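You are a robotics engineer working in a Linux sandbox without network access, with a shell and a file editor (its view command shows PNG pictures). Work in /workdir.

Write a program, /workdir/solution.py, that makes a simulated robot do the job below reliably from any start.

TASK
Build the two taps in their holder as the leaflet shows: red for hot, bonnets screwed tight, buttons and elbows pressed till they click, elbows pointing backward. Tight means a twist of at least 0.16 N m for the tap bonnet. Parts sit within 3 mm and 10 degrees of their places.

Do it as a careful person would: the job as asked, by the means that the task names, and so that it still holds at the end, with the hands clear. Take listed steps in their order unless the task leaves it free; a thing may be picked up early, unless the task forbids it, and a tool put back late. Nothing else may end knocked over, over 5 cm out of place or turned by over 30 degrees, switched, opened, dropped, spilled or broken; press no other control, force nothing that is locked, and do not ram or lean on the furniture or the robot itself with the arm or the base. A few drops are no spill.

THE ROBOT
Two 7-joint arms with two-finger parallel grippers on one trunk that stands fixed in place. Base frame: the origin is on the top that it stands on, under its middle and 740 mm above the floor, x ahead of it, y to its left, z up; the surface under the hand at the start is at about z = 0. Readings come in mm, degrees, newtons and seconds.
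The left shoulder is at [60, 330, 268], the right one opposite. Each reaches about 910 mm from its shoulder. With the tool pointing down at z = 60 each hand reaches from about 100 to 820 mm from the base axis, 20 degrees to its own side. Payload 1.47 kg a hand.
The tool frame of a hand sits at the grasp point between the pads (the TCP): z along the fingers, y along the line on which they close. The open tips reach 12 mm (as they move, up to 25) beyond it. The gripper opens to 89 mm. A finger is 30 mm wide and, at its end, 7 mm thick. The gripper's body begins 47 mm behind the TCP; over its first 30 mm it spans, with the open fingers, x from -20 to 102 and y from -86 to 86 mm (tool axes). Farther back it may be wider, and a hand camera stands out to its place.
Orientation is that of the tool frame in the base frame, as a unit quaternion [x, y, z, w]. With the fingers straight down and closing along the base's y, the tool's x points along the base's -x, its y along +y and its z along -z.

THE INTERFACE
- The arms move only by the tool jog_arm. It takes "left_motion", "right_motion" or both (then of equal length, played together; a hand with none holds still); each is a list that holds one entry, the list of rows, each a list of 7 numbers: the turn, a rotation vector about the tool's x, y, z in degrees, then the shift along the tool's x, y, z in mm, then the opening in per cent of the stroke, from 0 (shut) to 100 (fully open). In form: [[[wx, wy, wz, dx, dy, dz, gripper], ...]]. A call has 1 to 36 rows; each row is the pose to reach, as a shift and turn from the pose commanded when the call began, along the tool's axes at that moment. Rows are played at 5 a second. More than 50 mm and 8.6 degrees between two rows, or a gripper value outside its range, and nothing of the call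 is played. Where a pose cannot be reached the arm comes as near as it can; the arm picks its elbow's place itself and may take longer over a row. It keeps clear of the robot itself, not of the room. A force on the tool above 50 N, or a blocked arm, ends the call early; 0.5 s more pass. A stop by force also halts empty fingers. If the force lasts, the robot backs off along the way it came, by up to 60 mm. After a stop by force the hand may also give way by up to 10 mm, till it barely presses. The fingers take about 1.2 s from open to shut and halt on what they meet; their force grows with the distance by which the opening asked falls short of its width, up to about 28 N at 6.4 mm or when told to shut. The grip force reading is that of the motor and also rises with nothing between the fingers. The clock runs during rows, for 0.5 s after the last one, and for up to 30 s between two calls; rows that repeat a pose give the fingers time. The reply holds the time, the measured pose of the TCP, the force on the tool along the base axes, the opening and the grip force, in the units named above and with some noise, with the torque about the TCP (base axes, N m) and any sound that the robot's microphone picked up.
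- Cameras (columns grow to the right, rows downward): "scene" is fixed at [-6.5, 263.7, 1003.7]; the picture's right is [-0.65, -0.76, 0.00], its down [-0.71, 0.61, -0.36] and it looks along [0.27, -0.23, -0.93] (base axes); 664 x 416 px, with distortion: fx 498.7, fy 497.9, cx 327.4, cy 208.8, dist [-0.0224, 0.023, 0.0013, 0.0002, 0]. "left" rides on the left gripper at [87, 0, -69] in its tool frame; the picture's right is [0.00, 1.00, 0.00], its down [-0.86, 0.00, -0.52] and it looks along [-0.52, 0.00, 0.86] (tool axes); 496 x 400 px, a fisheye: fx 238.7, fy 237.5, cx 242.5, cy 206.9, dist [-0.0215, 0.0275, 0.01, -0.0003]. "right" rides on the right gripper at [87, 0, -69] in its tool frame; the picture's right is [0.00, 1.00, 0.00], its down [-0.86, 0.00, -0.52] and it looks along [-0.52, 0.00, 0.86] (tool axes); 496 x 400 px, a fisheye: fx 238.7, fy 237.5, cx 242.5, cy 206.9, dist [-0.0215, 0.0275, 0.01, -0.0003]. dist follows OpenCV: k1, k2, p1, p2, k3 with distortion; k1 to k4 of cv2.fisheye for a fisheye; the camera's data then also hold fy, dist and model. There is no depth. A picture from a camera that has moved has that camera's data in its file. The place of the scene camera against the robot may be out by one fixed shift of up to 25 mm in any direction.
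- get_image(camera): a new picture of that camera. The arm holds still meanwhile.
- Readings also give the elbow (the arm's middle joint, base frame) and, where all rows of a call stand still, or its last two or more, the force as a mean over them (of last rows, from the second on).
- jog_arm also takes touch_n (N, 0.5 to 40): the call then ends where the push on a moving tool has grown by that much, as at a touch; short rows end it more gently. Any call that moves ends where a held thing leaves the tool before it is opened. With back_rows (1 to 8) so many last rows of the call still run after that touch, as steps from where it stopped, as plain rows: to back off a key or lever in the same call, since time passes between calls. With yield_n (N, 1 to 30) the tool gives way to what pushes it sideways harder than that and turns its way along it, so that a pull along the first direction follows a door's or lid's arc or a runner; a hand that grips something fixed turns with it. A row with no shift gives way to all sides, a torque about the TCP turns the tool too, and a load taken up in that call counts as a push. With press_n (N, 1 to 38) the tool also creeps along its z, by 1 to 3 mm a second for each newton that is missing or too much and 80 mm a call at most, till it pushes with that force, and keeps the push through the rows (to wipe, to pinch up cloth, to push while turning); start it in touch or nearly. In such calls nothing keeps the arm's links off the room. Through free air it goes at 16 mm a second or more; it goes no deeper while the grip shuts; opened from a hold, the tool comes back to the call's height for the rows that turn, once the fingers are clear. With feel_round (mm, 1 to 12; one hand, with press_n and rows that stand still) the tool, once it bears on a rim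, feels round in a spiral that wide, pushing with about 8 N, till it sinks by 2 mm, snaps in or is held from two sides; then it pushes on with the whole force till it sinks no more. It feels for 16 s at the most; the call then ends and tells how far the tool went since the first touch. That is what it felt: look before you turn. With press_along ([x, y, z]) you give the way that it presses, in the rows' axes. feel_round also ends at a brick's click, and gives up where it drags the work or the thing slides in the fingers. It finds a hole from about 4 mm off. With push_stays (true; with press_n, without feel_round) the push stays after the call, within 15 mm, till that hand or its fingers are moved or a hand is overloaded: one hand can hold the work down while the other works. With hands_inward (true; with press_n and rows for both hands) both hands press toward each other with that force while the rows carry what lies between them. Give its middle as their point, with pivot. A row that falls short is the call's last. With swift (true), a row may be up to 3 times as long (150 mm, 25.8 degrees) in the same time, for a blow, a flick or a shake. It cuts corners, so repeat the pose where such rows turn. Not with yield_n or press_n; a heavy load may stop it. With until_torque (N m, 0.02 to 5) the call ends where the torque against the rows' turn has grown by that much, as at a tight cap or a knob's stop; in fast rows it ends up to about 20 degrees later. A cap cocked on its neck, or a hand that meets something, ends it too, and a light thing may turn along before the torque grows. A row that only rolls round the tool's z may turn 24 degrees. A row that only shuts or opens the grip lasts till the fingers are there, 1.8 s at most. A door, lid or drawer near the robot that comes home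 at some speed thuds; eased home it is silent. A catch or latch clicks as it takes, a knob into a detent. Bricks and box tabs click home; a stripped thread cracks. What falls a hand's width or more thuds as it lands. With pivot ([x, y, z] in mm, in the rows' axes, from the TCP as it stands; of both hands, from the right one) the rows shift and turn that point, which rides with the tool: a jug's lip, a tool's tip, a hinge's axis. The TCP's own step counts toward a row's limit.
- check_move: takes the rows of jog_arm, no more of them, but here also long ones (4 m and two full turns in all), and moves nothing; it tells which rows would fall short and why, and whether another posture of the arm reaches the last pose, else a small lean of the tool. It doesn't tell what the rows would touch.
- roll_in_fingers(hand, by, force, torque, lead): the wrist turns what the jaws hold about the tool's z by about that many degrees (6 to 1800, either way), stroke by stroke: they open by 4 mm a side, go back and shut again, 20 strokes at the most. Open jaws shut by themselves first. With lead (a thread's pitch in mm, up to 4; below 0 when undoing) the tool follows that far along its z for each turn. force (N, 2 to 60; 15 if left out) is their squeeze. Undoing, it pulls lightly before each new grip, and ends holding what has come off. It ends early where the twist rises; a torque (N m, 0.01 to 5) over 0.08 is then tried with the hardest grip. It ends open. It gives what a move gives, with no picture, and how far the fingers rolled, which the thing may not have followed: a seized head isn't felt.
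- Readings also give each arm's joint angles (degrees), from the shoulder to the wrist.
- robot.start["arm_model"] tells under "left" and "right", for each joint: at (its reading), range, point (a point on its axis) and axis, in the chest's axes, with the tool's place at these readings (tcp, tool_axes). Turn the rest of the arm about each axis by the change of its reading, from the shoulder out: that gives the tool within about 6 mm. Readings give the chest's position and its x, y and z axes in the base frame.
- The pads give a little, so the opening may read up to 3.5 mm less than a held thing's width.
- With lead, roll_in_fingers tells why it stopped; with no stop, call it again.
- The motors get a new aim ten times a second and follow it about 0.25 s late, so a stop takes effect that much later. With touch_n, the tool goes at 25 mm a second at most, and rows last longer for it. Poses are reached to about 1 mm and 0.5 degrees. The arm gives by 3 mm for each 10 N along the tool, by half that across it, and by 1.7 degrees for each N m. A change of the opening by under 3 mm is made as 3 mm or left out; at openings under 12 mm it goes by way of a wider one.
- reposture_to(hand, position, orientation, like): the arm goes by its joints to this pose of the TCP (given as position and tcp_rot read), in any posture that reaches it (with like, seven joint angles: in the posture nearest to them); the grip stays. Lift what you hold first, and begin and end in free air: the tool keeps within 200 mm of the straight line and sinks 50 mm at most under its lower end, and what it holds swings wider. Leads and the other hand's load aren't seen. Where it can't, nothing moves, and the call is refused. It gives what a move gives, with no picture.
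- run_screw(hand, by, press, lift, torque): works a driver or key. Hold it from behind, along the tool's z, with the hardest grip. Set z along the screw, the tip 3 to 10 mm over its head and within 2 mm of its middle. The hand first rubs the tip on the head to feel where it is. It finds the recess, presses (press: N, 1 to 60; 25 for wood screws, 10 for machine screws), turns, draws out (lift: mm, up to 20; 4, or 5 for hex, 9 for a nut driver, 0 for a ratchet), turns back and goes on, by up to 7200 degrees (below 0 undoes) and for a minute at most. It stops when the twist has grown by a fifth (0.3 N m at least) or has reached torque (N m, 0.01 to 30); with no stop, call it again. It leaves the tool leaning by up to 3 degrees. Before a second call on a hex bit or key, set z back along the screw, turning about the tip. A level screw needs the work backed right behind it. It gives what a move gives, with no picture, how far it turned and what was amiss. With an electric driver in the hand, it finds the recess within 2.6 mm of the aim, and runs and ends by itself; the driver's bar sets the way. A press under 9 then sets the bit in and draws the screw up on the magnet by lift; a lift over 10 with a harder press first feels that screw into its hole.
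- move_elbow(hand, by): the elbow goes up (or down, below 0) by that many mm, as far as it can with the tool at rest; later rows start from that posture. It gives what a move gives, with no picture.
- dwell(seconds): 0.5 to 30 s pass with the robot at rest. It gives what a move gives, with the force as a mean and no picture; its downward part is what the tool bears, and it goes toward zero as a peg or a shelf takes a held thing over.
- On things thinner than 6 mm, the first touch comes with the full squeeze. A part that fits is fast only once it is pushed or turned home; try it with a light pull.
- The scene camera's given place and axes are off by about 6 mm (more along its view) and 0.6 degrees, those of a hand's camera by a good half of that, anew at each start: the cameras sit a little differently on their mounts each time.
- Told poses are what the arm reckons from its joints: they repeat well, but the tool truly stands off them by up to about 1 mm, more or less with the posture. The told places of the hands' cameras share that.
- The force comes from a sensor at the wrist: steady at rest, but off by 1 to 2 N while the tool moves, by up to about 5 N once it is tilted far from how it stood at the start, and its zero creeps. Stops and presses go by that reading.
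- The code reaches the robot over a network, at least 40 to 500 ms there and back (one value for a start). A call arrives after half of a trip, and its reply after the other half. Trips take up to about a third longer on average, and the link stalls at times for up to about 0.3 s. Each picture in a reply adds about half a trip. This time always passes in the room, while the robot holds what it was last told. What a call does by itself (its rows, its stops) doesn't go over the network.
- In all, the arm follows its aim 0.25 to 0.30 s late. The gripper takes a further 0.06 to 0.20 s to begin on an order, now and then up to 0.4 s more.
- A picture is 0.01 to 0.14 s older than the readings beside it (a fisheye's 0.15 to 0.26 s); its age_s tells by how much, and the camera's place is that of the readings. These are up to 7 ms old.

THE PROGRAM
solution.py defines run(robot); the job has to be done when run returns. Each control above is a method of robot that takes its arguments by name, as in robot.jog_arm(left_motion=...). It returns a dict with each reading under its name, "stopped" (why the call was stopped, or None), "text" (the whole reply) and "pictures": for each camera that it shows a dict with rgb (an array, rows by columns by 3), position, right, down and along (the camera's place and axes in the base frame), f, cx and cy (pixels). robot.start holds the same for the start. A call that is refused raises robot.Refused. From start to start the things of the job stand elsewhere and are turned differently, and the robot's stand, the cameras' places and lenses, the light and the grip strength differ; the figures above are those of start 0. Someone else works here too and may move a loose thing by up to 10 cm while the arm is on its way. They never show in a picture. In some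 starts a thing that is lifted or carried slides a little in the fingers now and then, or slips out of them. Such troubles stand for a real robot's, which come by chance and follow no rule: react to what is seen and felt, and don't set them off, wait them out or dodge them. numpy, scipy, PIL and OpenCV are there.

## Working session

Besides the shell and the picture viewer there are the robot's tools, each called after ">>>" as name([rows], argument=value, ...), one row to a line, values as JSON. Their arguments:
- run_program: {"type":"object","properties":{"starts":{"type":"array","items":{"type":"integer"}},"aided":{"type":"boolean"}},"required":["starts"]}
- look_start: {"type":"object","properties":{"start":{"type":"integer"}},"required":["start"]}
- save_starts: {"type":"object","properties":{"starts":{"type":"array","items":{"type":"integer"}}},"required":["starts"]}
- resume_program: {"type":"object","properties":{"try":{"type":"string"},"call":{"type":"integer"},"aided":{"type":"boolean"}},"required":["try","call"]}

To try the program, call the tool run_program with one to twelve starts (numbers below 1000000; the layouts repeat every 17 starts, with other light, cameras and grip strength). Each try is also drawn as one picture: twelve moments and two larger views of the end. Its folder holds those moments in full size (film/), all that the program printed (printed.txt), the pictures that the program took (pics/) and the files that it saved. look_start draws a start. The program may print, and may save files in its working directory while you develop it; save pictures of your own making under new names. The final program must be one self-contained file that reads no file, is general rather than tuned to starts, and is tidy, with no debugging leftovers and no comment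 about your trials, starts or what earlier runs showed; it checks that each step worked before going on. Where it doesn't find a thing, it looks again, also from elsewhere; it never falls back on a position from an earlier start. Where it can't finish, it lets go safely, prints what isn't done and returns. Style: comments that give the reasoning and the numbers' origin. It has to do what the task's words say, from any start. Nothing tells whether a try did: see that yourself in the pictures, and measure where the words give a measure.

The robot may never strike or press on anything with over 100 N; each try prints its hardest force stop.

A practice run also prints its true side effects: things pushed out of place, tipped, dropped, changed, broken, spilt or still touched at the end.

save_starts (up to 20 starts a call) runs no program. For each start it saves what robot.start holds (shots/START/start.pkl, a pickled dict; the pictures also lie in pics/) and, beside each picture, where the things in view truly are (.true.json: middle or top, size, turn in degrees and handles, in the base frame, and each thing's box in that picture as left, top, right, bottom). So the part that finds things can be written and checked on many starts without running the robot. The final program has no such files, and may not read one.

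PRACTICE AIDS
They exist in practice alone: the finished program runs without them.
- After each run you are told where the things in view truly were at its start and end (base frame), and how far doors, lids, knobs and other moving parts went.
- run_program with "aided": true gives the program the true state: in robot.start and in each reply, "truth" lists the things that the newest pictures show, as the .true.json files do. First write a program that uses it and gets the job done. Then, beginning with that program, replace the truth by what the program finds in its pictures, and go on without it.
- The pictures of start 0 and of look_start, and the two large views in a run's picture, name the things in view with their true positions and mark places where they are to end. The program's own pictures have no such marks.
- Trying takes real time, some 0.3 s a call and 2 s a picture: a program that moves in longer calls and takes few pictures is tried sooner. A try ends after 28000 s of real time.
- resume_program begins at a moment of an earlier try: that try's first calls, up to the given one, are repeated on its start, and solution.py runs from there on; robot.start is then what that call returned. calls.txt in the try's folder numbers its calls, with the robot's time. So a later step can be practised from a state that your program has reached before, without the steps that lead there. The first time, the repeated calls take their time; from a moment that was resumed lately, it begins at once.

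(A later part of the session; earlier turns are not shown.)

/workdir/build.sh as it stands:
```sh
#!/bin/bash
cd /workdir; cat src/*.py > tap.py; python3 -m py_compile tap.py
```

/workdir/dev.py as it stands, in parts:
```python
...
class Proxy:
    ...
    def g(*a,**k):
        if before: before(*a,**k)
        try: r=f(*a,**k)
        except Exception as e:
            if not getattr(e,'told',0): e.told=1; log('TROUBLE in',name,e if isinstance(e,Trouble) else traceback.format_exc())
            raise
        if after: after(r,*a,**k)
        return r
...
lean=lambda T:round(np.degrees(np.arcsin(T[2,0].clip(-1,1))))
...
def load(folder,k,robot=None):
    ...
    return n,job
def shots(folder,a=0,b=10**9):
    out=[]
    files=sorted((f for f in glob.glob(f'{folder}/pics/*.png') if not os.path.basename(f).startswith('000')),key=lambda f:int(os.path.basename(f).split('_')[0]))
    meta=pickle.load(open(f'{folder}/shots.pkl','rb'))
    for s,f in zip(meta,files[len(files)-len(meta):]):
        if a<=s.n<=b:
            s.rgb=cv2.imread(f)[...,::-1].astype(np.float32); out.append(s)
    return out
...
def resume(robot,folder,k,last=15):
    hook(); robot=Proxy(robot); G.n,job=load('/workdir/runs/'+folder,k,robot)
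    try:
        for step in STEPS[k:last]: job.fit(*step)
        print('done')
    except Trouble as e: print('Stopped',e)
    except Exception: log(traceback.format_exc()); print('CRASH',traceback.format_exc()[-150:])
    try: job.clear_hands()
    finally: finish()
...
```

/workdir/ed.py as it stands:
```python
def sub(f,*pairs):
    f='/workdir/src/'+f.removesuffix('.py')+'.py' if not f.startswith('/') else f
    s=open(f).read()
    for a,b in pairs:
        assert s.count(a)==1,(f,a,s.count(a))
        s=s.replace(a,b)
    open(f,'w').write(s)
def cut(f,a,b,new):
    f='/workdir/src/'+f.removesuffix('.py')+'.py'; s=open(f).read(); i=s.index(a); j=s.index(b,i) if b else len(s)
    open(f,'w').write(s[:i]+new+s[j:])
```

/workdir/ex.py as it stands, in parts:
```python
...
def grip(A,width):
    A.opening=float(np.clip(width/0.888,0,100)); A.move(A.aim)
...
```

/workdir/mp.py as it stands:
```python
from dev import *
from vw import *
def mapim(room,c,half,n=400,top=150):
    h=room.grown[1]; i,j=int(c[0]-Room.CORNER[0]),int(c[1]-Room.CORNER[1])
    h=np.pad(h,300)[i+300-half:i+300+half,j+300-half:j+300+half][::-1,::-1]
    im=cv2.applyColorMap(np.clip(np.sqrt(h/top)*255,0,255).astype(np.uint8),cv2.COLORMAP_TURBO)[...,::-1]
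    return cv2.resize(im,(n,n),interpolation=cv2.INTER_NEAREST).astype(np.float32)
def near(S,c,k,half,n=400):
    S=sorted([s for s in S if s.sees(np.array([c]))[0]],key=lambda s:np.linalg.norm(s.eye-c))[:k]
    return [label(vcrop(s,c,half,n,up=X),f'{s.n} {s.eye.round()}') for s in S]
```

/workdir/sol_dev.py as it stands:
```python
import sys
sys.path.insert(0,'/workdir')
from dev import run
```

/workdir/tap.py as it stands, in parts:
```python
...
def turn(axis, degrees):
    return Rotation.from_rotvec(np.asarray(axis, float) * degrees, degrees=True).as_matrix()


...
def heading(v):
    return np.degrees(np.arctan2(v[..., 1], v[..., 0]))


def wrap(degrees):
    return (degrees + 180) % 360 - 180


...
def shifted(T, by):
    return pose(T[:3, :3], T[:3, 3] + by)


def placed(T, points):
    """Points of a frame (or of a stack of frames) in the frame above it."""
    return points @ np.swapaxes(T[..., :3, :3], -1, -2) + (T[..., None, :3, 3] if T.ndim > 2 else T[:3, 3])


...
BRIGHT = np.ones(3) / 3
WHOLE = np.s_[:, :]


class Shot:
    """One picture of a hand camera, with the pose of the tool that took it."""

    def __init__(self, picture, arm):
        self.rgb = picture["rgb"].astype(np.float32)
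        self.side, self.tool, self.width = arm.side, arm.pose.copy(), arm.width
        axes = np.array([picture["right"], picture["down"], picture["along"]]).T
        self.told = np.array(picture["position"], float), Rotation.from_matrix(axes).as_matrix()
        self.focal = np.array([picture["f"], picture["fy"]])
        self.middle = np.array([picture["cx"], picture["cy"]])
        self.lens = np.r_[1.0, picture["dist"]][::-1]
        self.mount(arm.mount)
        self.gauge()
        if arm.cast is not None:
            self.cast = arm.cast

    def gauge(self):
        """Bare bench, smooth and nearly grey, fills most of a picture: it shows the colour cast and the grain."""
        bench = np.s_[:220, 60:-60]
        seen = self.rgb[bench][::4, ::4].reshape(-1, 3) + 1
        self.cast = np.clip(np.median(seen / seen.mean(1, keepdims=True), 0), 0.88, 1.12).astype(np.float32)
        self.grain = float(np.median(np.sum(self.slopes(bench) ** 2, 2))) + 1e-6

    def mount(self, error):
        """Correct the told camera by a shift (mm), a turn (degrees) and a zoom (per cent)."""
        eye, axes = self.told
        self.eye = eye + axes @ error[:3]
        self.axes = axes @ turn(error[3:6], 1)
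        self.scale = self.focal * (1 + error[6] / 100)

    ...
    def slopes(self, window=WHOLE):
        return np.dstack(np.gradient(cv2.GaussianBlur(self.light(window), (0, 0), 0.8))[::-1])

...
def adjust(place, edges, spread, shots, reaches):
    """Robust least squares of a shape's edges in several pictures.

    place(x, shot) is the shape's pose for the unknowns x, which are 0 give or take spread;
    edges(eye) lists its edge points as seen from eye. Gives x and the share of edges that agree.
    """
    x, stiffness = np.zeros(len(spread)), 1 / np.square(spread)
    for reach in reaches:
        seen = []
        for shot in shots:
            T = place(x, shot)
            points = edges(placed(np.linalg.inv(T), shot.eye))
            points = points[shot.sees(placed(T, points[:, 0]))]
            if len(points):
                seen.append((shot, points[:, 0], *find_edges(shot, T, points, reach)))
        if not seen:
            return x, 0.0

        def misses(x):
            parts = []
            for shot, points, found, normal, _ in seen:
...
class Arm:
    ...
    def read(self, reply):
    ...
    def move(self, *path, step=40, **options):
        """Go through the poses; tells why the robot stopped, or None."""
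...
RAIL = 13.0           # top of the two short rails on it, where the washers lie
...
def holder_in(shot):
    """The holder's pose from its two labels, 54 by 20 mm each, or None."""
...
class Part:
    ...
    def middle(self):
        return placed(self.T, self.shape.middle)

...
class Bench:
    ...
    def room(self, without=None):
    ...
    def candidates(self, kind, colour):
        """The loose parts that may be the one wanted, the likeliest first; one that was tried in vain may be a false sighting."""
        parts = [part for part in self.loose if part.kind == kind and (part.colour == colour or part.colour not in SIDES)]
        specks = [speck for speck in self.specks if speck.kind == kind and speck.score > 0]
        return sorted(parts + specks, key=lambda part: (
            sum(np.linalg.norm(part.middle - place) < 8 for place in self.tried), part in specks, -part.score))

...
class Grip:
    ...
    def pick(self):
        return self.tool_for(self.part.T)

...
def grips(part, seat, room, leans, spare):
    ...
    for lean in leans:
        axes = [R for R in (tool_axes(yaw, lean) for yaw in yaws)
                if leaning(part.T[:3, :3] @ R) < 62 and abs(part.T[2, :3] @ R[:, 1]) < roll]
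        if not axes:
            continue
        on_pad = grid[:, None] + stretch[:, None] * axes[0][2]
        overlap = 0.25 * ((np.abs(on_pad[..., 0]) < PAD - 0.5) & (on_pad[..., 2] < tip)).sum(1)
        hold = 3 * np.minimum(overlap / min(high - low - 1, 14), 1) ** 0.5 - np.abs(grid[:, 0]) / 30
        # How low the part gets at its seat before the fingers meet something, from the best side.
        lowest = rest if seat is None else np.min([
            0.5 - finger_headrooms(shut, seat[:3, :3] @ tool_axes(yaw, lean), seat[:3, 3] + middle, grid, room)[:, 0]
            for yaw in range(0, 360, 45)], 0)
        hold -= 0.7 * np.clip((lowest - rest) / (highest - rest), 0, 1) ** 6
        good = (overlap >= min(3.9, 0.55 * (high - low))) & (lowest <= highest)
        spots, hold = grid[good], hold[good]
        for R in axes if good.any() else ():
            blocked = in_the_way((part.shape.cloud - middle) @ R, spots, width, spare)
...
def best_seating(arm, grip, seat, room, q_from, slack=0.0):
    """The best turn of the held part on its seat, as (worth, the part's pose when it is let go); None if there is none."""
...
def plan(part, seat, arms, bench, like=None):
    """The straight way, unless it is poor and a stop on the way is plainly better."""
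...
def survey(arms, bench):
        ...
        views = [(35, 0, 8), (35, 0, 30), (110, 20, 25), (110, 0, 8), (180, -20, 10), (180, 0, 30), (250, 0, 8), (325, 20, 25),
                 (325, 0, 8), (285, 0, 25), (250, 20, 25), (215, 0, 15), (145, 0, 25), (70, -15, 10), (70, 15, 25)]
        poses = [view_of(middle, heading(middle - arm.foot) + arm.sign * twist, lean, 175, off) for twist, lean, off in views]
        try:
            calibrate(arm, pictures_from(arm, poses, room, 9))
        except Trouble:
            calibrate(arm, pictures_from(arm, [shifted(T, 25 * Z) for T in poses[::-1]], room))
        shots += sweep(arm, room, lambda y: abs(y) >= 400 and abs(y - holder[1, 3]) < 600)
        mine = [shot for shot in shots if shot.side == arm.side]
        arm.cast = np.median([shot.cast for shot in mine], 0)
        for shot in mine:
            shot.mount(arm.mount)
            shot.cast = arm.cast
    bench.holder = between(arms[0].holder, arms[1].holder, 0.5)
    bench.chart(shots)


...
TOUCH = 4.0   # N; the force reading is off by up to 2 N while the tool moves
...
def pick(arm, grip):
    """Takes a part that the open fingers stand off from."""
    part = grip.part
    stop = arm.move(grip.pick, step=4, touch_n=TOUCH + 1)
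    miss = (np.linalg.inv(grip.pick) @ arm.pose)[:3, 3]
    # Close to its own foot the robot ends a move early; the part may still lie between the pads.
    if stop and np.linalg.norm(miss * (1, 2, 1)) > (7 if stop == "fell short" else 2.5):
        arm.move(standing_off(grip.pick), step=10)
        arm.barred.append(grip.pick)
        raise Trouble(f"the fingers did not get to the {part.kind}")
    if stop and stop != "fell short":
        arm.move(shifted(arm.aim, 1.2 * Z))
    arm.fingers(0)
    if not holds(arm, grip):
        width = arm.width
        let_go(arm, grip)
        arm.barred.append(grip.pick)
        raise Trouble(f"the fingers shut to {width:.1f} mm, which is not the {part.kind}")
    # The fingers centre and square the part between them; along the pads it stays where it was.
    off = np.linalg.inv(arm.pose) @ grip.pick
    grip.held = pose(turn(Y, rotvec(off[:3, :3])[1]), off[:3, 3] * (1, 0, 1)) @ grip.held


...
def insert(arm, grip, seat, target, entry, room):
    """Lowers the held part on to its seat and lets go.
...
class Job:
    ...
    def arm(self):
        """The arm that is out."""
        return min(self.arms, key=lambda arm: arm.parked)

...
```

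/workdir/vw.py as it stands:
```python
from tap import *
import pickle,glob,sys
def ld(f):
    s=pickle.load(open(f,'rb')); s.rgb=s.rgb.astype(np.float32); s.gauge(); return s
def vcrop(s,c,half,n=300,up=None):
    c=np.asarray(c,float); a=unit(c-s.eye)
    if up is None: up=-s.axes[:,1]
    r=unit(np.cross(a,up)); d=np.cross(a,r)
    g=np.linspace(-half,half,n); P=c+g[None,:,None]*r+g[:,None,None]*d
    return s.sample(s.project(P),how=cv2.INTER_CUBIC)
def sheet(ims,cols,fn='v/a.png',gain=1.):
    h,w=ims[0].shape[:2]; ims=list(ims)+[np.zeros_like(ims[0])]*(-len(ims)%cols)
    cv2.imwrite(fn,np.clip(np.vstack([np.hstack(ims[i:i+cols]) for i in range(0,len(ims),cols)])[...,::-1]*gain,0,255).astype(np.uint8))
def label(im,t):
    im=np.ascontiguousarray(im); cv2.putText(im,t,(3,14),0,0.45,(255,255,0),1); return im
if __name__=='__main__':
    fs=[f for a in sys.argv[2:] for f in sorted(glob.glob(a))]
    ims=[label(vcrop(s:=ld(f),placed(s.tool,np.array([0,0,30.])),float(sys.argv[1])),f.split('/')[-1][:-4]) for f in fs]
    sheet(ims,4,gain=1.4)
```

>>> save_starts(starts=[5020,5021,5022,5023,5024,5025,5026,5027,5028,5029,5030,5031,5032,5033,5034,5035,5036,5037,5038,5039])

```text
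shots/5020: start.pkl, pics/000_scene.true.json, pics/000_right.true.json, pics/000_left.true.json
shots/5021: start.pkl, pics/000_scene.true.json, pics/000_right.true.json, pics/000_left.true.json
shots/5022: start.pkl, pics/000_scene.true.json, pics/000_right.true.json, pics/000_left.true.json
shots/5023: start.pkl, pics/000_scene.true.json, pics/000_right.true.json, pics/000_left.true.json
shots/5024: start.pkl, pics/000_scene.true.json, pics/000_right.true.json, pics/000_left.true.json
shots/5025: start.pkl, pics/000_scene.true.json, pics/000_right.true.json, pics/000_left.true.json
shots/5026: start.pkl, pics/000_scene.true.json, pics/000_right.true.json, pics/000_left.true.json
shots/5027: start.pkl, pics/000_scene.true.json, pics/000_right.true.json, pics/000_left.true.json
shots/5028: start.pkl, pics/000_scene.true.json, pics/000_right.true.json, pics/000_left.true.json
shots/5029: start.pkl, pics/000_scene.true.json, pics/000_right.true.json, pics/000_left.true.json
shots/5030: start.pkl, pics/000_scene.true.json, pics/000_right.true.json, pics/000_left.true.json
shots/5031: start.pkl, pics/000_scene.true.json, pics/000_right.true.json, pics/000_left.true.json
shots/5032: start.pkl, pics/000_scene.true.json, pics/000_right.true.json, pics/000_left.true.json
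shots/5033: start.pkl, pics/000_scene.true.json, pics/000_right.true.json, pics/000_left.true.json
shots/5034: start.pkl, pics/000_scene.true.json, pics/000_right.true.json, pics/000_left.true.json
shots/5035: start.pkl, pics/000_scene.true.json, pics/000_right.true.json, pics/000_left.true.json
shots/5036: start.pkl, pics/000_scene.true.json, pics/000_right.true.json, pics/000_left.true.json
shots/5037: start.pkl, pics/000_scene.true.json, pics/000_right.true.json, pics/000_left.true.json
shots/5038: start.pkl, pics/000_scene.true.json, pics/000_right.true.json, pics/000_left.true.json
shots/5039: start.pkl, pics/000_scene.true.json, pics/000_right.true.json, pics/000_left.true.json
```

>>> save_starts(starts=[5040,5041,5042,5043,5044,5045,5046,5047,5048,5049,5050,5051,5052,5053,5054,5055,5056,5057,5058,5059])

```text
shots/5040: start.pkl, pics/000_scene.true.json, pics/000_right.true.json, pics/000_left.true.json
shots/5041: start.pkl, pics/000_scene.true.json, pics/000_right.true.json, pics/000_left.true.json
shots/5042: start.pkl, pics/000_scene.true.json, pics/000_right.true.json, pics/000_left.true.json
shots/5043: start.pkl, pics/000_scene.true.json, pics/000_right.true.json, pics/000_left.true.json
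shots/5044: start.pkl, pics/000_scene.true.json, pics/000_right.true.json, pics/000_left.true.json
shots/5045: start.pkl, pics/000_scene.true.json, pics/000_right.true.json, pics/000_left.true.json
shots/5046: start.pkl, pics/000_scene.true.json, pics/000_right.true.json, pics/000_left.true.json
shots/5047: start.pkl, pics/000_scene.true.json, pics/000_right.true.json, pics/000_left.true.json
shots/5048: start.pkl, pics/000_scene.true.json, pics/000_right.true.json, pics/000_left.true.json
shots/5049: start.pkl, pics/000_scene.true.json, pics/000_right.true.json, pics/000_left.true.json
shots/5050: start.pkl, pics/000_scene.true.json, pics/000_right.true.json, pics/000_left.true.json
shots/5051: start.pkl, pics/000_scene.true.json, pics/000_right.true.json, pics/000_left.true.json
shots/5052: start.pkl, pics/000_scene.true.json, pics/000_right.true.json, pics/000_left.true.json
shots/5053: start.pkl, pics/000_scene.true.json, pics/000_right.true.json, pics/000_left.true.json
shots/5054: start.pkl, pics/000_scene.true.json, pics/000_right.true.json, pics/000_left.true.json
shots/5055: start.pkl, pics/000_scene.true.json, pics/000_right.true.json, pics/000_left.true.json
shots/5056: start.pkl, pics/000_scene.true.json, pics/000_right.true.json, pics/000_left.true.json
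shots/5057: start.pkl, pics/000_scene.true.json, pics/000_right.true.json, pics/000_left.true.json
shots/5058: start.pkl, pics/000_scene.true.json, pics/000_right.true.json, pics/000_left.true.json
shots/5059: start.pkl, pics/000_scene.true.json, pics/000_right.true.json, pics/000_left.true.json
```

>>> save_starts(starts=[5060,5061,5062,5063,5064,5065,5066,5067,5068,5069,5070,5071,5072,5073,5074,5075,5076,5077,5078,5079])

```text
shots/5060: start.pkl, pics/000_scene.true.json, pics/000_right.true.json, pics/000_left.true.json
shots/5061: start.pkl, pics/000_scene.true.json, pics/000_right.true.json, pics/000_left.true.json
shots/5062: start.pkl, pics/000_scene.true.json, pics/000_right.true.json, pics/000_left.true.json
shots/5063: start.pkl, pics/000_scene.true.json, pics/000_right.true.json, pics/000_left.true.json
shots/5064: start.pkl, pics/000_scene.true.json, pics/000_right.true.json, pics/000_left.true.json
shots/5065: start.pkl, pics/000_scene.true.json, pics/000_right.true.json, pics/000_left.true.json
shots/5066: start.pkl, pics/000_scene.true.json, pics/000_right.true.json, pics/000_left.true.json
shots/5067: start.pkl, pics/000_scene.true.json, pics/000_right.true.json, pics/000_left.true.json
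shots/5068: start.pkl, pics/000_scene.true.json, pics/000_right.true.json, pics/000_left.true.json
shots/5069: start.pkl, pics/000_scene.true.json, pics/000_right.true.json, pics/000_left.true.json
shots/5070: start.pkl, pics/000_scene.true.json, pics/000_right.true.json, pics/000_left.true.json
shots/5071: start.pkl, pics/000_scene.true.json, pics/000_right.true.json, pics/000_left.true.json
shots/5072: start.pkl, pics/000_scene.true.json, pics/000_right.true.json, pics/000_left.true.json
shots/5073: start.pkl, pics/000_scene.true.json, pics/000_right.true.json, pics/000_left.true.json
shots/5074: start.pkl, pics/000_scene.true.json, pics/000_right.true.json, pics/000_left.true.json
shots/5075: start.pkl, pics/000_scene.true.json, pics/000_right.true.json, pics/000_left.true.json
shots/5076: start.pkl, pics/000_scene.true.json, pics/000_right.true.json, pics/000_left.true.json
shots/5077: start.pkl, pics/000_scene.true.json, pics/000_right.true.json, pics/000_left.true.json
shots/5078: start.pkl, pics/000_scene.true.json, pics/000_right.true.json, pics/000_left.true.json
shots/5079: start.pkl, pics/000_scene.true.json, pics/000_right.true.json, pics/000_left.true.json
```

>>> save_starts(starts=[5080,5081,5082,5083,5084,5085,5086,5087,5088,5089,5090,5091,5092,5093,5094,5095,5096,5097,5098,5099])

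```text
shots/5080: start.pkl, pics/000_scene.true.json, pics/000_right.true.json, pics/000_left.true.json
shots/5081: start.pkl, pics/000_scene.true.json, pics/000_right.true.json, pics/000_left.true.json
shots/5082: start.pkl, pics/000_scene.true.json, pics/000_right.true.json, pics/000_left.true.json
shots/5083: start.pkl, pics/000_scene.true.json, pics/000_right.true.json, pics/000_left.true.json
shots/5084: start.pkl, pics/000_scene.true.json, pics/000_right.true.json, pics/000_left.true.json
shots/5085: start.pkl, pics/000_scene.true.json, pics/000_right.true.json, pics/000_left.true.json
shots/5086: start.pkl, pics/000_scene.true.json, pics/000_right.true.json, pics/000_left.true.json
shots/5087: start.pkl, pics/000_scene.true.json, pics/000_right.true.json, pics/000_left.true.json
shots/5088: start.pkl, pics/000_scene.true.json, pics/000_right.true.json, pics/000_left.true.json
shots/5089: start.pkl, pics/000_scene.true.json, pics/000_right.true.json, pics/000_left.true.json
shots/5090: start.pkl, pics/000_scene.true.json, pics/000_right.true.json, pics/000_left.true.json
shots/5091: start.pkl, pics/000_scene.true.json, pics/000_right.true.json, pics/000_left.true.json
shots/5092: start.pkl, pics/000_scene.true.json, pics/000_right.true.json, pics/000_left.true.json
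shots/5093: start.pkl, pics/000_scene.true.json, pics/000_right.true.json, pics/000_left.true.json
shots/5094: start.pkl, pics/000_scene.true.json, pics/000_right.true.json, pics/000_left.true.json
shots/5095: start.pkl, pics/000_scene.true.json, pics/000_right.true.json, pics/000_left.true.json
shots/5096: start.pkl, pics/000_scene.true.json, pics/000_right.true.json, pics/000_left.true.json
shots/5097: start.pkl, pics/000_scene.true.json, pics/000_right.true.json, pics/000_left.true.json
shots/5098: start.pkl, pics/000_scene.true.json, pics/000_right.true.json, pics/000_left.true.json
shots/5099: start.pkl, pics/000_scene.true.json, pics/000_right.true.json, pics/000_left.true.json
```

```bash
cd /workdir; cat > /tmp/t.py <<'EOF'
import sys; sys.path.insert(0,'/workdir')
from vw import *
import os
np.set_printoptions(precision=2,suppress=True,linewidth=200)
rows=[]
for f in sorted(glob.glob('shots/*/pics/000_[lr]*.png')):
    rgb=cv2.imread(f)[...,::-1].astype(np.float32); b=rgb[:220,60:-60]; seen=b[::4,::4].reshape(-1,3)+1
    c=np.median(seen/seen.mean(1,keepdims=True),0); g=rgb.mean(2); 
    L=np.log(g[:220,60:-60]+25); gr=np.median(np.sum(np.square(np.gradient(cv2.GaussianBlur(L,(0,0),.8))),0))
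    w=g[40:300,80:-80]; s1=np.hypot(*np.gradient(cv2.GaussianBlur(w,(0,0),.5))); s2=np.hypot(*np.gradient(cv2.GaussianBlur(w,(0,0),2)))
    rows.append((f,f.split('/')[1]+f[-8:-4][0].replace('i','r'),c[2]-c[0],c[1],np.median(seen),np.sqrt(gr)*1000,np.percentile(s1,99.5)/np.percentile(s2,99.5)))
ims=[]
for k,name in((2,'b-r'),(3,'green'),(4,'bright'),(5,'grain'),(6,'sharp')):
    R=sorted(rows,key=lambda r:r[k]); print(name,[(r[1],round(float(r[k]),2)) for r in R[:4]+[R[len(R)//2]]+R[-4:]])
    if k!=3:
      for r in (R[0],R[-1]): ims.append(label(cv2.imread(r[0])[...,::-1].astype(np.float32),name+' '+r[1]))
sheet(ims,4)
EOF
python /tmp/t.py
```

```text
b-r [('5090r', -0.14), ('5075r', -0.1), ('9r', -0.09), ('5075l', -0.08), ('5060r', 0.06), ('5050l', 0.23), ('8r', 0.23), ('5080r', 0.25), ('5097r', 0.29)]
green [('5045r', 1.0), ('5047r', 1.0), ('5003l', 1.0), ('5028r', 1.0), ('5091l', 1.02), ('5010r', 1.04), ('5030l', 1.04), ('16l', 1.05), ('5089l', 1.06)]
bright [('5066l', 56.0), ('5030l', 62.0), ('5080r', 62.0), ('5038r', 63.0), ('5036l', 83.0), ('13r', 115.0), ('5047r', 121.0), ('5075l', 122.0), ('5092l', 127.0)]
grain [('5098r', 4.06), ('5047r', 4.3), ('13r', 4.45), ('15r', 4.9), ('5061l', 9.1), ('5043l', 14.68), ('5088l', 15.41), ('5098l', 15.56), ('5066l', 16.92)]
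sharp [('5054l', 1.71), ('5058l', 1.75), ('5012l', 1.76), ('5036l', 1.77), ('5062r', 2.22), ('5059r', 2.72), ('5094r', 2.73), ('0r', 2.73), ('5085r', 2.8)]
```

View /workdir/v/a.png

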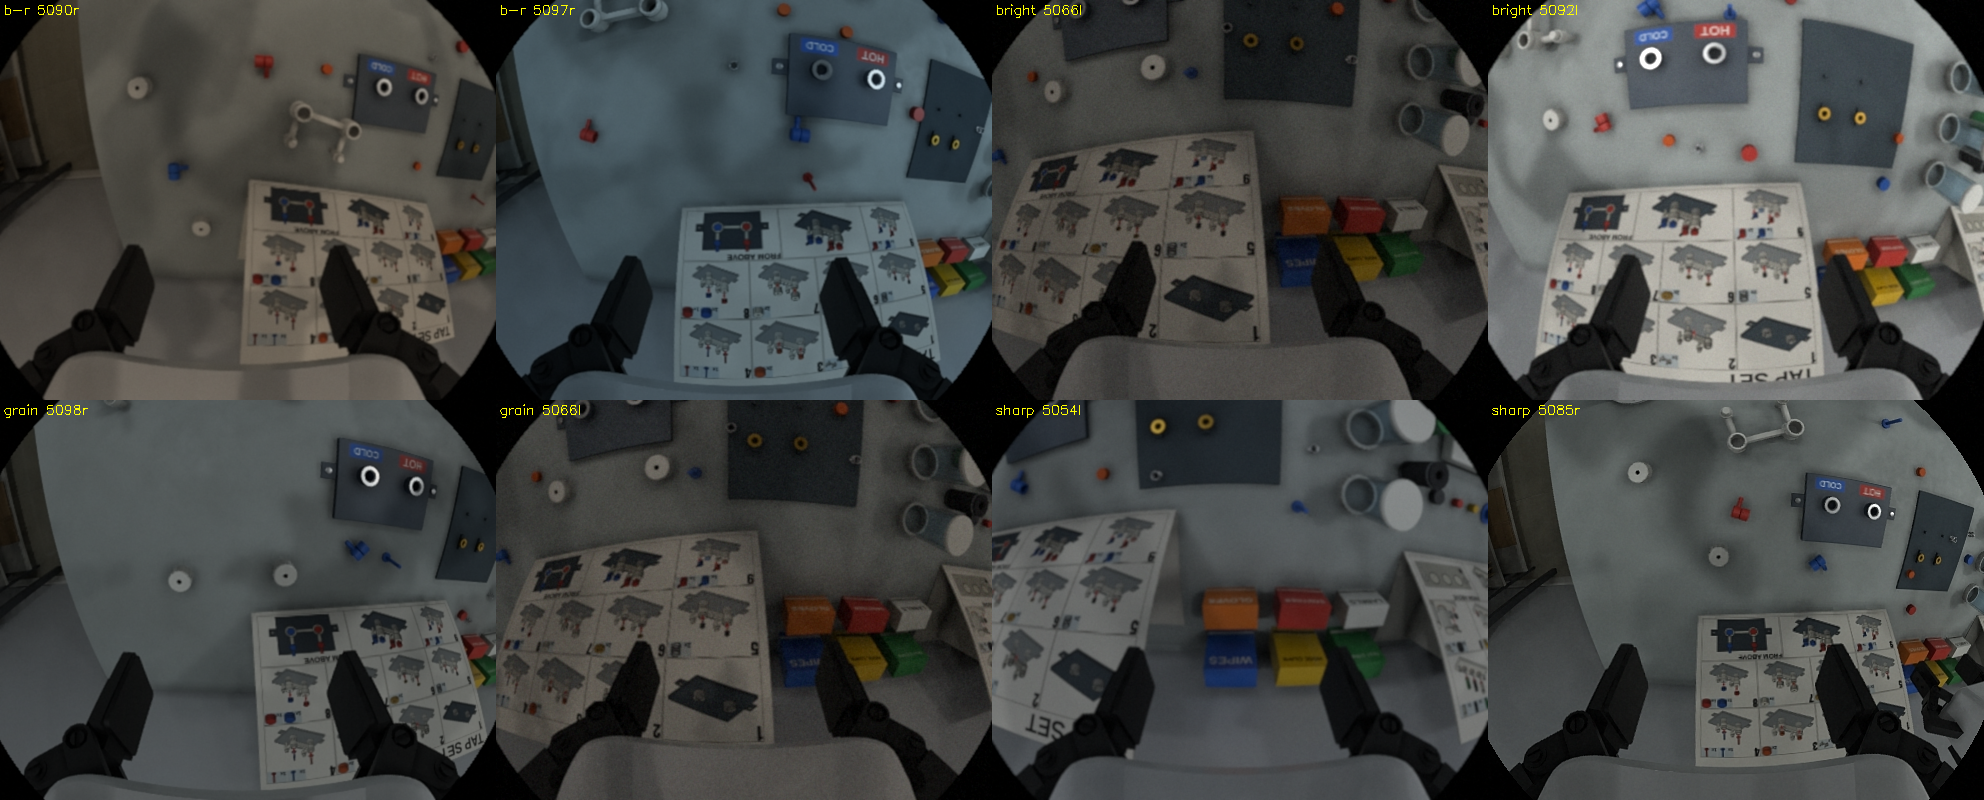

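```bash
cd /workdir; cat > /tmp/t.py <<'EOF'
import sys; sys.path.insert(0,'/workdir'); sys.argv=['','runs']
exec(open('casts.py').read().split("print(len(rows))")[0])
d=np.array([np.abs(r[1][:3]-r[2][:3]).max() for r in rows]); print(len(d),np.sort(d)[-8:].round(3).tolist(),np.median(d))
EOF
python /tmp/t.py; grep -n "cast" src/*.py | cut -c1-170; grep -n "gauge\|cast" *.py | grep -v "^tap.py\|^solution" | cut -c1-100 | head -20
```

```text
168 [0.006000000052154064, 0.006000000052154064, 0.006000000052154064, 0.007000000216066837, 0.007000000216066837, 0.00800000037997961, 0.008999999612569809, 0.008999999612569809] 0.0011641681
src/20_camera.py:26:        if arm.cast is not None:
src/20_camera.py:27:            self.cast = arm.cast
src/20_camera.py:30:        """Bare bench, smooth and nearly grey, fills most of a picture: it shows the colour cast and the grain."""
src/20_camera.py:33:        self.cast = np.clip(np.median(seen / seen.mean(1, keepdims=True), 0), 0.88, 1.12).astype(np.float32)
src/20_camera.py:109:        smooth = cv2.GaussianBlur(self.rgb[window], (0, 0), 0.7) / self.cast
src/30_arm.py:60:        # The camera's mount and colour cast, and the holder's pose as this arm reckons it.
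src/30_arm.py:61:        self.mount, self.cast, self.holder = np.zeros(7), None, None
src/40_parts.py:56:        edges = [np.broadcast_to(rim, (len(eyes), *rim.shape)) for rim in (self.rims, *self.mouths)]
src/40_parts.py:64:                edges.append(np.stack(np.broadcast_arrays(points, axis, out), 2))
src/55_clutter.py:7:    Each picture is cast on one level after another. An edge lies on the level where the other
src/60_finding.py:47:        strength = np.maximum(cv2.GaussianBlur(shot.rgb[window] / shot.cast, (0, 0), 0.8) @ np.float32(DROPS[colour]), 0)
src/70_survey.py:47:        arm.cast = np.median([shot.cast for shot in mine], 0)
src/70_survey.py:50:            shot.cast = arm.cast
src/80_job.py:23:        grey = (shot.rgb / shot.cast).min(2)
casts.py:3:def gauge(f):
casts.py:14:            if len(fs)>8: done.add(s); G=np.array([gauge(f) for f in fs]); rows.append((
casts.py:19:            if fs: g=gauge(fs[0]); rows.append((d[6:]+side[0],g,g,0,0))
chart.py:6:            if s.side==a.side: s.mount(a.mount); s.cast=a.cast
chk.py:4:    for s in S: A=job.arms[s.side=='right']; s.mount(A.mount); s.cast=A.cast
ortho.py:4:    s.rgb=s.rgb.astype(np.float32); s.gauge(); return s
rawshots.py:12:        arm=types.SimpleNamespace(side=side,pose=pose(R,np.array(p['position'])-R@CAM
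vw.py:4:    s=pickle.load(open(f,'rb')); s.rgb=s.rgb.astype(np.float32); s.gauge(); return s
```

```bash
cd /workdir; cat > /tmp/e.py <<'EOF'
from ed import *
sub('20_camera',('''WHOLE = np.s_[:, :]
''','''WHOLE = np.s_[:, :]
BENCH = np.s_[:220, 60:-60]   # bare bench, smooth and nearly grey, fills most of this part of a picture


def colour_cast(picture):
    """The factors by which a camera's red, green and blue are off; they stay the same throughout a job."""
    seen = picture["rgb"][BENCH].reshape(-1, 3) + np.float32(1)
    return np.median(seen / seen.mean(1, keepdims=True), 0)
'''),('''        self.rgb = picture["rgb"].astype(np.float32)
''','''        self.rgb = picture["rgb"].astype(np.float32) / arm.cast
        self.grain = float(np.median(np.sum(self.slopes(BENCH) ** 2, 2))) + 1e-6
'''),('''        self.gauge()
        if arm.cast is not None:
            self.cast = arm.cast

    def gauge(self):
        """Bare bench, smooth and nearly grey, fills most of a picture: it shows the colour cast and the grain."""
        bench = np.s_[:220, 60:-60]
        seen = self.rgb[bench][::4, ::4].reshape(-1, 3) + 1
        self.cast = np.clip(np.median(seen / seen.mean(1, keepdims=True), 0), 0.88, 1.12).astype(np.float32)
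        self.grain = float(np.median(np.sum(self.slopes(bench) ** 2, 2))) + 1e-6
''',''),('(0, 0), 0.7) / self.cast','(0, 0), 0.7)'))
sub('30_arm',('self.mount, self.cast, self.holder = np.zeros(7), None, None','self.mount, self.cast, self.holder = np.zeros(7), colour_cast(robot.start["pictures"][side]), None'))
sub('60_finding',('shot.rgb[window] / shot.cast','shot.rgb[window]'))
sub('70_survey',('''        mine = [shot for shot in shots if shot.side == arm.side]
        arm.cast = np.median([shot.cast for shot in mine], 0)
        for shot in mine:
            shot.mount(arm.mount)
            shot.cast = arm.cast
''','''        for shot in shots:
            if shot.side == arm.side:
                shot.mount(arm.mount)
'''))
sub('80_job',('(shot.rgb / shot.cast).min(2)','shot.rgb.min(2)'))
sub('65_grasp',('''        # How low the part gets at its seat before''','''        if part.kind == "washer":
            # Nipped by its upper half, a washer flips over; on a rail there is room to reach below it.
            hold += 0.5 * np.clip(tip - grid[:, 2] - 1.5, 0, 3)
        # How low the part gets at its seat before'''))
sub('75_handling',('''    stop = arm.move(grip.pick, step=4, touch_n=TOUCH + 1)
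    miss = (np.linalg.inv(grip.pick) @ arm.pose)[:3, 3]
''','''    # Heights are known to about 1.5 mm, too roughly for a washer that lies flat: there the fingers feel for the bench.
    deeper = 3 * (part.kind == "washer" and part.middle[2] < RAIL and abs(part.T[2, 2]) > 0.95)
    stop = arm.move(shifted(grip.pick, -deeper * Z), step=4, touch_n=TOUCH + 1)
    miss = np.minimum((np.linalg.inv(grip.pick) @ arm.pose)[:3, 3], (np.inf, np.inf, 0))
'''))
EOF
PYTHONPATH=. python /tmp/e.py; ./build.sh
python - <<'EOF'
s=open('/workdir/dev.py').read()
s=s.replace("s.rgb=cv2.imread(f)[...,::-1].astype(np.float32); out.append(s)","s.rgb=cv2.imread(f)[...,::-1].astype(np.float32)/cast(folder,s.side); out.append(s)")
s=s.replace("def shots(folder","@functools.cache\ndef cast(folder,side): return colour_cast({'rgb':cv2.imread(f'{folder}/pics/000_{side}.png')[...,::-1]})\ndef shots(folder")
open('/workdir/dev.py','w').write(s)
EOF
cat > /tmp/t.py <<'EOF'
import sys; sys.path.insert(0,'/workdir')
from mp import *
S=shots('runs/049_start416'); print(S[0].rgb.dtype,''.join(s.side[0] if holder_in(s) is not None else '.' for s in S))
for run in('409','408','412','419','414','416'):
  for k,tp in((7,'red'),(8,'blue')):
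    try: n,job=load(f'runs/049_start{run}',k)
    except FileNotFoundError: continue
    b=job.bench
    for part in b.candidates('washer',tp)[:1]:
      for tilt in((0,0,0),(1,1,0),(-.5,1,0)):
        part.T[:3,:3]=turn(np.array(tilt),1)
        P=plan(part,job.seat('washer',tp),job.arms,b); g=P.grip
        seat=best_seating(P.arm,g,job.seat('washer',tp),b.room(part),P.arm.q)
        print(run,k,part.middle,P.arm.side,round(P.worth,1),'stop',P.stop is not None,'lean',lean(g.pick),'grip',placed(g.held,2.5*Z),'yaw vs board',round(wrap(2*(heading(g.pick[:3,1])-heading(b.board[:3,1])))/2),'release',seat[1][2,3].round(1))
EOF
python /tmp/t.py
```

```text
float32 ll.....lllr......rrrrrrrrrrrrrrrrrrrrrrrrrrr
409 7 [358.  225.1  15.5] left 9.6 stop False lean 0 grip [ 0.   0.  20.6] yaw vs board 0 release 69.5
409 7 [358.1 225.1  15.5] left 9.4 stop False lean -1 grip [ 0.   0.  20.6] yaw vs board 0 release 69.5
409 7 [358.1 225.2  15.5] left 9.4 stop False lean -1 grip [ 0.   0.  20.6] yaw vs board -3 release 69.5
409 8 [349.9 238.3   8.5] left 7.5 stop False lean 0 grip [14.   0.  24.1] yaw vs board -90 release 69.5
409 8 [349.9 238.3   8.5] left 7.4 stop False lean 1 grip [-14.    0.   24.1] yaw vs board -90 release 69.5
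409 8 [349.9 238.4   8.5] left 7.0 stop False lean 0 grip [-13.    0.   24.6] yaw vs board -78 release 69.5
408 7 [274.1 284.7  15.5] right 9.2 stop False lean 0 grip [ 0.   0.  20.6] yaw vs board 0 release 69.6
408 7 [274.1 284.6  15.5] right 9.2 stop False lean -1 grip [ 0.   0.  20.6] yaw vs board 0 release 69.6
408 7 [274.1 284.7  15.5] right 9.2 stop False lean -1 grip [ 0.   0.  20.6] yaw vs board -4 release 69.6
408 8 [274.2 224.4  15.5] right 9.3 stop False lean 0 grip [ 0.   0.  20.6] yaw vs board 0 release 69.6
408 8 [274.2 224.4  15.5] right 9.3 stop False lean -1 grip [ 0.   0.  20.6] yaw vs board 0 release 69.6
408 8 [274.2 224.4  15.5] right 9.2 stop False lean -1 grip [ 0.   0.  20.6] yaw vs board -4 release 69.6
412 7 [315.9 263.9  15.5] right 9.1 stop False lean 0 grip [ 0.   0.  20.6] yaw vs board -6 release 69.6
412 7 [316.  263.9  15.5] left 9.1 stop False lean -1 grip [ 0.   0.  20.6] yaw vs board -6 release 69.6
412 7 [316.  263.9  15.5] right 9.1 stop False lean 1 grip [ 0.   0.  20.6] yaw vs board 6 release 69.6
412 8 [310.8 323.8  15.5] right 9.0 stop False lean 0 grip [ 0.   0.  20.6] yaw vs board -6 release 69.6
412 8 [310.8 323.8  15.5] right 9.0 stop False lean -1 grip [ 0.   0.  20.6] yaw vs board -6 release 69.6
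412 8 [310.8 323.9  15.5] right 9.0 stop False lean 1 grip [ 0.   0.  20.6] yaw vs board 6 release 69.6
419 7 [320.  241.8  15.5] left 9.2 stop False lean 0 grip [ 0.   0.  20.6] yaw vs board 6 release 69.4
419 7 [320.  241.7  15.5] left 9.3 stop False lean -1 grip [ 0.   0.  20.6] yaw vs board 6 release 69.4
419 7 [320.  241.8  15.5] left 9.4 stop False lean -1 grip [ 0.   0.  20.6] yaw vs board 2 release 69.4
419 8 [326.  301.4  15.5] left 9.1 stop False lean 0 grip [ 0.   0.  20.6] yaw vs board 6 release 69.4
419 8 [326.  301.3  15.5] left 9.2 stop False lean -1 grip [ 0.   0.  20.6] yaw vs board 6 release 69.4
419 8 [326.  301.4  15.5] left 9.3 stop False lean -1 grip [ 0.   0.  20.6] yaw vs board 2 release 69.4
414 7 [396.1 176.   15.5] left 9.5 stop False lean 0 grip [ 0.   0.  20.6] yaw vs board -1 release 69.5
414 7 [396.1 176.   15.5] left 9.5 stop False lean -1 grip [ 0.   0.  20.6] yaw vs board -1 release 69.5
414 7 [396.1 176.   15.5] left 9.5 stop False lean -1 grip [ 0.   0.  20.6] yaw vs board -4 release 69.5
414 8 [397.3 116.4  15.5] left 9.5 stop False lean 0 grip [ 0.   0.  20.6] yaw vs board -1 release 69.5
414 8 [397.3 116.3  15.5] left 9.5 stop False lean -1 grip [ 0.   0.  20.6] yaw vs board -1 release 69.5
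414 8 [397.3 116.4  15.5] left 9.5 stop False lean 1 grip [ 0.   0.  20.6] yaw vs board -4 release 69.5
```

```bash
cd /workdir; cp sol_dev.py solution.py
```

```text
(no output)
```

>>> run_program(starts=[416,409,5066,5092,5097,5090,5054,5058,5080,5098,5030,5012])

```text
start 416: the simulator could not run this start; take another

start 409: the simulator could not run this start; take another

start 5066: the program ran to its end; ended at 2682 s after 1371 calls; force stops 0; side effects: none; picture: runs/056_start5066/film.png
truly, at the start (base frame, mm): tap block middle [203.0, -344.0, 28.0], turned 94.0 degrees; valve seal middle [216.0, 341.0, 12.0], turned 96.0 degrees; red plunger middle [99.0, 248.0, 6.0], turned -95.0 degrees; spring middle [286.0, 367.0, 13.0], turned 94.0 degrees; brass washer middle [275.0, 285.0, 16.0], turned -90.0 degrees; valve seal middle [275.0, -133.0, 6.0], turned 34.0 degrees; blue plunger middle [318.0, 146.0, 23.0], turned 180.0 degrees; spring middle [257.0, 195.0, 13.0], turned 178.0 degrees; brass washer middle [275.0, 225.0, 16.0], turned -90.0 degrees; tap bonnet middle [311.0, -78.0, 12.0], turned -127.0 degrees; red push button middle [171.0, 428.0, 7.0], turned -128.0 degrees; red hose elbow middle [29.0, -223.0, 8.0], turned 50.0 degrees; tap bonnet middle [305.0, 97.0, 12.0], turned -52.0 degrees; blue push button middle [94.0, 98.0, 7.0], turned -105.0 degrees; blue hose elbow middle [409.0, -289.0, 8.0], turned 11.0 degrees; tap leaflet middle [511.0, 26.0, 133.0], turned -87.0 degrees
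truly, at the end (base frame, mm): tap block middle [220.0, 29.0, 38.0], turned -90.0 degrees; red plunger middle [198.0, 72.0, 73.0], turned -170.0 degrees; blue plunger middle [198.0, -12.0, 73.0], turned 150.0 degrees; tap bonnet middle [198.0, 72.0, 68.0], turned -97.0 degrees; red push button middle [198.0, 72.0, 95.0], turned -130.0 degrees; red hose elbow middle [256.0, 71.0, 64.0], turned -90.0 degrees; tap bonnet middle [198.0, -12.0, 68.0], turned -83.0 degrees; blue push button middle [198.0, -12.0, 95.0], turned -120.0 degrees; blue hose elbow middle [256.0, -12.0, 64.0], turned -88.0 degrees; filter housing middle [263.0, 492.0, 58.0], turned -90.0 degrees; filter housing middle [358.0, 492.0, 58.0], turned -90.0 degrees; filter housing middle [168.0, 492.0, 58.0], turned -90.0 degrees; black cartridge middle [308.0, 582.0, 35.0], turned -90.0 degrees; green cartridge middle [233.0, 582.0, 35.0], turned -90.0 degrees; white cartridge middle [158.0, 582.0, 35.0], turned -90.0 degrees; flow knob middle [333.0, 647.0, 8.0], turned -90.0 degrees
The red tap's plunger: the plunger slipped out.
The red tap's plunger: the fingers shut to 0.0 mm, which is not the plunger.
Both taps are built.

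start 5092: the program ran to its end; ended at 2171 s after 1239 calls; force stops 0; side effects: none; picture: runs/056_start5092/film.png
truly, at the start (base frame, mm): tap block middle [193.0, -71.0, 28.0], turned -7.0 degrees; valve seal middle [421.0, 101.0, 6.0], turned 75.0 degrees; red plunger middle [210.0, 273.0, 23.0], turned 88.0 degrees; spring middle [73.0, 189.0, 7.0], turned 158.0 degrees; brass washer middle [375.0, 385.0, 16.0], turned -90.0 degrees; valve seal middle [399.0, 471.0, 12.0], turned -118.0 degrees; blue plunger middle [239.0, 192.0, 23.0], turned 96.0 degrees; spring middle [435.0, 145.0, 7.0], turned -98.0 degrees; brass washer middle [375.0, 325.0, 16.0], turned -90.0 degrees; tap bonnet middle [362.0, -99.0, 12.0], turned -15.0 degrees; red push button middle [442.0, 220.0, 7.0], turned -177.0 degrees; red hose elbow middle [385.0, -10.0, 8.0], turned -75.0 degrees; tap bonnet middle [213.0, -203.0, 12.0], turned 74.0 degrees; blue push button middle [487.0, 467.0, 7.0], turned 124.0 degrees; blue hose elbow middle [225.0, 87.0, 8.0], turned 31.0 degrees; tap leaflet middle [595.0, 98.0, 133.0], turned -88.0 degrees
truly, at the end (base frame, mm): tap block middle [320.0, 130.0, 38.0], turned -90.0 degrees; tap bonnet middle [297.0, 172.0, 68.0], turned 16.0 degrees; red push button middle [298.0, 173.0, 95.0], turned -162.0 degrees; red hose elbow middle [355.0, 172.0, 64.0], turned -89.0 degrees; tap bonnet middle [297.0, 88.0, 68.0], turned 105.0 degrees; blue push button middle [298.0, 88.0, 95.0], turned 60.0 degrees; blue hose elbow middle [355.0, 89.0, 64.0], turned -86.0 degrees; filter housing middle [268.0, 592.0, 58.0], turned -90.0 degrees; filter housing middle [363.0, 592.0, 58.0], turned -90.0 degrees; filter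 housing middle [458.0, 592.0, 58.0], turned -90.0 degrees; white cartridge middle [258.0, 682.0, 35.0], turned -90.0 degrees; green cartridge middle [333.0, 682.0, 35.0], turned -90.0 degrees; black cartridge middle [408.0, 682.0, 35.0], turned -90.0 degrees; parts board middle [348.0, 385.0, 7.0], turned -90.0 degrees; flow knob middle [433.0, 747.0, 8.0], turned -90.0 degrees; check valve middle [433.0, 800.0, 9.0], turned -90.0 degrees
The red tap's spring: it is no longer where it was seen.
Both taps are built.

start 5097: the simulator could not run this start; take another

start 5090: the simulator could not run this start; take another

start 5054: the simulator could not run this start; take another

start 5058: the simulator could not run this start; take another

start 5080: the program ran to its end; ended at 2076 s after 1177 calls; force stops 0; side effects: none; picture: runs/056_start5080/film.png
truly, at the start (base frame, mm): tap block middle [194.0, -370.0, 28.0], turned 90.0 degrees; valve seal middle [235.0, -72.0, 6.0], turned -75.0 degrees; red plunger middle [468.0, -110.0, 23.0], turned 138.0 degrees; spring middle [336.0, 256.0, 13.0], turned 108.0 degrees; brass washer middle [375.0, 185.0, 16.0], turned -90.0 degrees; valve seal middle [215.0, -163.0, 6.0], turned 100.0 degrees; blue plunger middle [273.0, 320.0, 23.0], turned -42.0 degrees; spring middle [299.0, -228.0, 7.0], turned 58.0 degrees; brass washer middle [375.0, 125.0, 16.0], turned -90.0 degrees; tap bonnet middle [173.0, -249.0, 12.0], turned 28.0 degrees; red push button middle [337.0, 75.0, 7.0], turned 111.0 degrees; red hose elbow middle [378.0, -463.0, 8.0], turned 160.0 degrees; tap bonnet middle [154.0, -51.0, 12.0], turned 131.0 degrees; blue push button middle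 [162.0, 107.0, 7.0], turned -42.0 degrees; blue hose elbow middle [389.0, -133.0, 8.0], turned 175.0 degrees; tap leaflet middle [612.0, -102.0, 133.0], turned -88.0 degrees
truly, at the end (base frame, mm): tap block middle [320.0, -70.0, 38.0], turned -90.0 degrees; blue plunger middle [298.0, -112.0, 73.0], turned -65.0 degrees; tap bonnet middle [298.0, -112.0, 68.0], turned 46.0 degrees; red push button middle [299.0, -29.0, 95.0], turned 94.0 degrees; red hose elbow middle [356.0, -28.0, 64.0], turned -87.0 degrees; tap bonnet middle [298.0, -28.0, 68.0], turned 119.0 degrees; blue push button middle [299.0, -112.0, 95.0], turned -73.0 degrees; blue hose elbow middle [356.0, -113.0, 64.0], turned -93.0 degrees; white cartridge middle [258.0, 482.0, 35.0], turned -90.0 degrees; filter housing middle [268.0, 392.0, 58.0], turned -90.0 degrees; green cartridge middle [333.0, 482.0, 35.0], turned -90.0 degrees; filter housing middle [363.0, 392.0, 58.0], turned -90.0 degrees; black cartridge middle [408.0, 482.0, 35.0], turned -90.0 degrees; filter housing middle [458.0, 392.0, 58.0], turned -90.0 degrees; filter base middle [308.0, 710.0, 29.0], turned -90.0 degrees; flow knob middle [433.0, 547.0, 8.0], turned -90.0 degrees
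Both taps are built.

start 5098: the simulator could not run this start; take another

start 5030: the simulator could not run this start; take another

start 5012: the program ran to its end; ended at 1952 s after 1249 calls; force stops 0; side effects: none; picture: runs/056_start5012/film.png
truly, at the start (base frame, mm): tap block middle [194.0, -370.0, 28.0], turned 90.0 degrees; valve seal middle [235.0, -72.0, 6.0], turned -75.0 degrees; red plunger middle [468.0, -110.0, 23.0], turned 138.0 degrees; spring middle [336.0, 256.0, 13.0], turned 108.0 degrees; brass washer middle [375.0, 185.0, 16.0], turned -90.0 degrees; valve seal middle [215.0, -163.0, 6.0], turned 100.0 degrees; blue plunger middle [273.0, 320.0, 23.0], turned -42.0 degrees; spring middle [299.0, -228.0, 7.0], turned 58.0 degrees; brass washer middle [375.0, 125.0, 16.0], turned -90.0 degrees; tap bonnet middle [173.0, -249.0, 12.0], turned 28.0 degrees; red push button middle [337.0, 75.0, 7.0], turned 111.0 degrees; red hose elbow middle [378.0, -463.0, 8.0], turned 160.0 degrees; tap bonnet middle [154.0, -51.0, 12.0], turned 131.0 degrees; blue push button middle [162.0, 107.0, 7.0], turned -42.0 degrees; blue hose elbow middle [389.0, -133.0, 8.0], turned 175.0 degrees; tap leaflet middle [612.0, -102.0, 133.0], turned -88.0 degrees
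truly, at the end (base frame, mm): tap block middle [320.0, -70.0, 38.0], turned -90.0 degrees; blue plunger middle [298.0, -112.0, 73.0], turned -70.0 degrees; tap bonnet middle [298.0, -112.0, 68.0], turned 44.0 degrees; red push button middle [298.0, -29.0, 95.0], turned 94.0 degrees; red hose elbow middle [356.0, -28.0, 64.0], turned -85.0 degrees; tap bonnet middle [298.0, -28.0, 68.0], turned 118.0 degrees; blue push button middle [298.0, -112.0, 95.0], turned -71.0 degrees; blue hose elbow middle [356.0, -112.0, 64.0], turned -91.0 degrees; white cartridge middle [258.0, 482.0, 35.0], turned -90.0 degrees; filter housing middle [268.0, 392.0, 58.0], turned -90.0 degrees; green cartridge middle [333.0, 482.0, 35.0], turned -90.0 degrees; filter housing middle [363.0, 392.0, 58.0], turned -90.0 degrees; black cartridge middle [408.0, 482.0, 35.0], turned -90.0 degrees; filter housing middle [458.0, 392.0, 58.0], turned -90.0 degrees; filter base middle [308.0, 710.0, 29.0], turned -90.0 degrees; flow knob middle [433.0, 547.0, 8.0], turned -90.0 degrees
Both taps are built.
```

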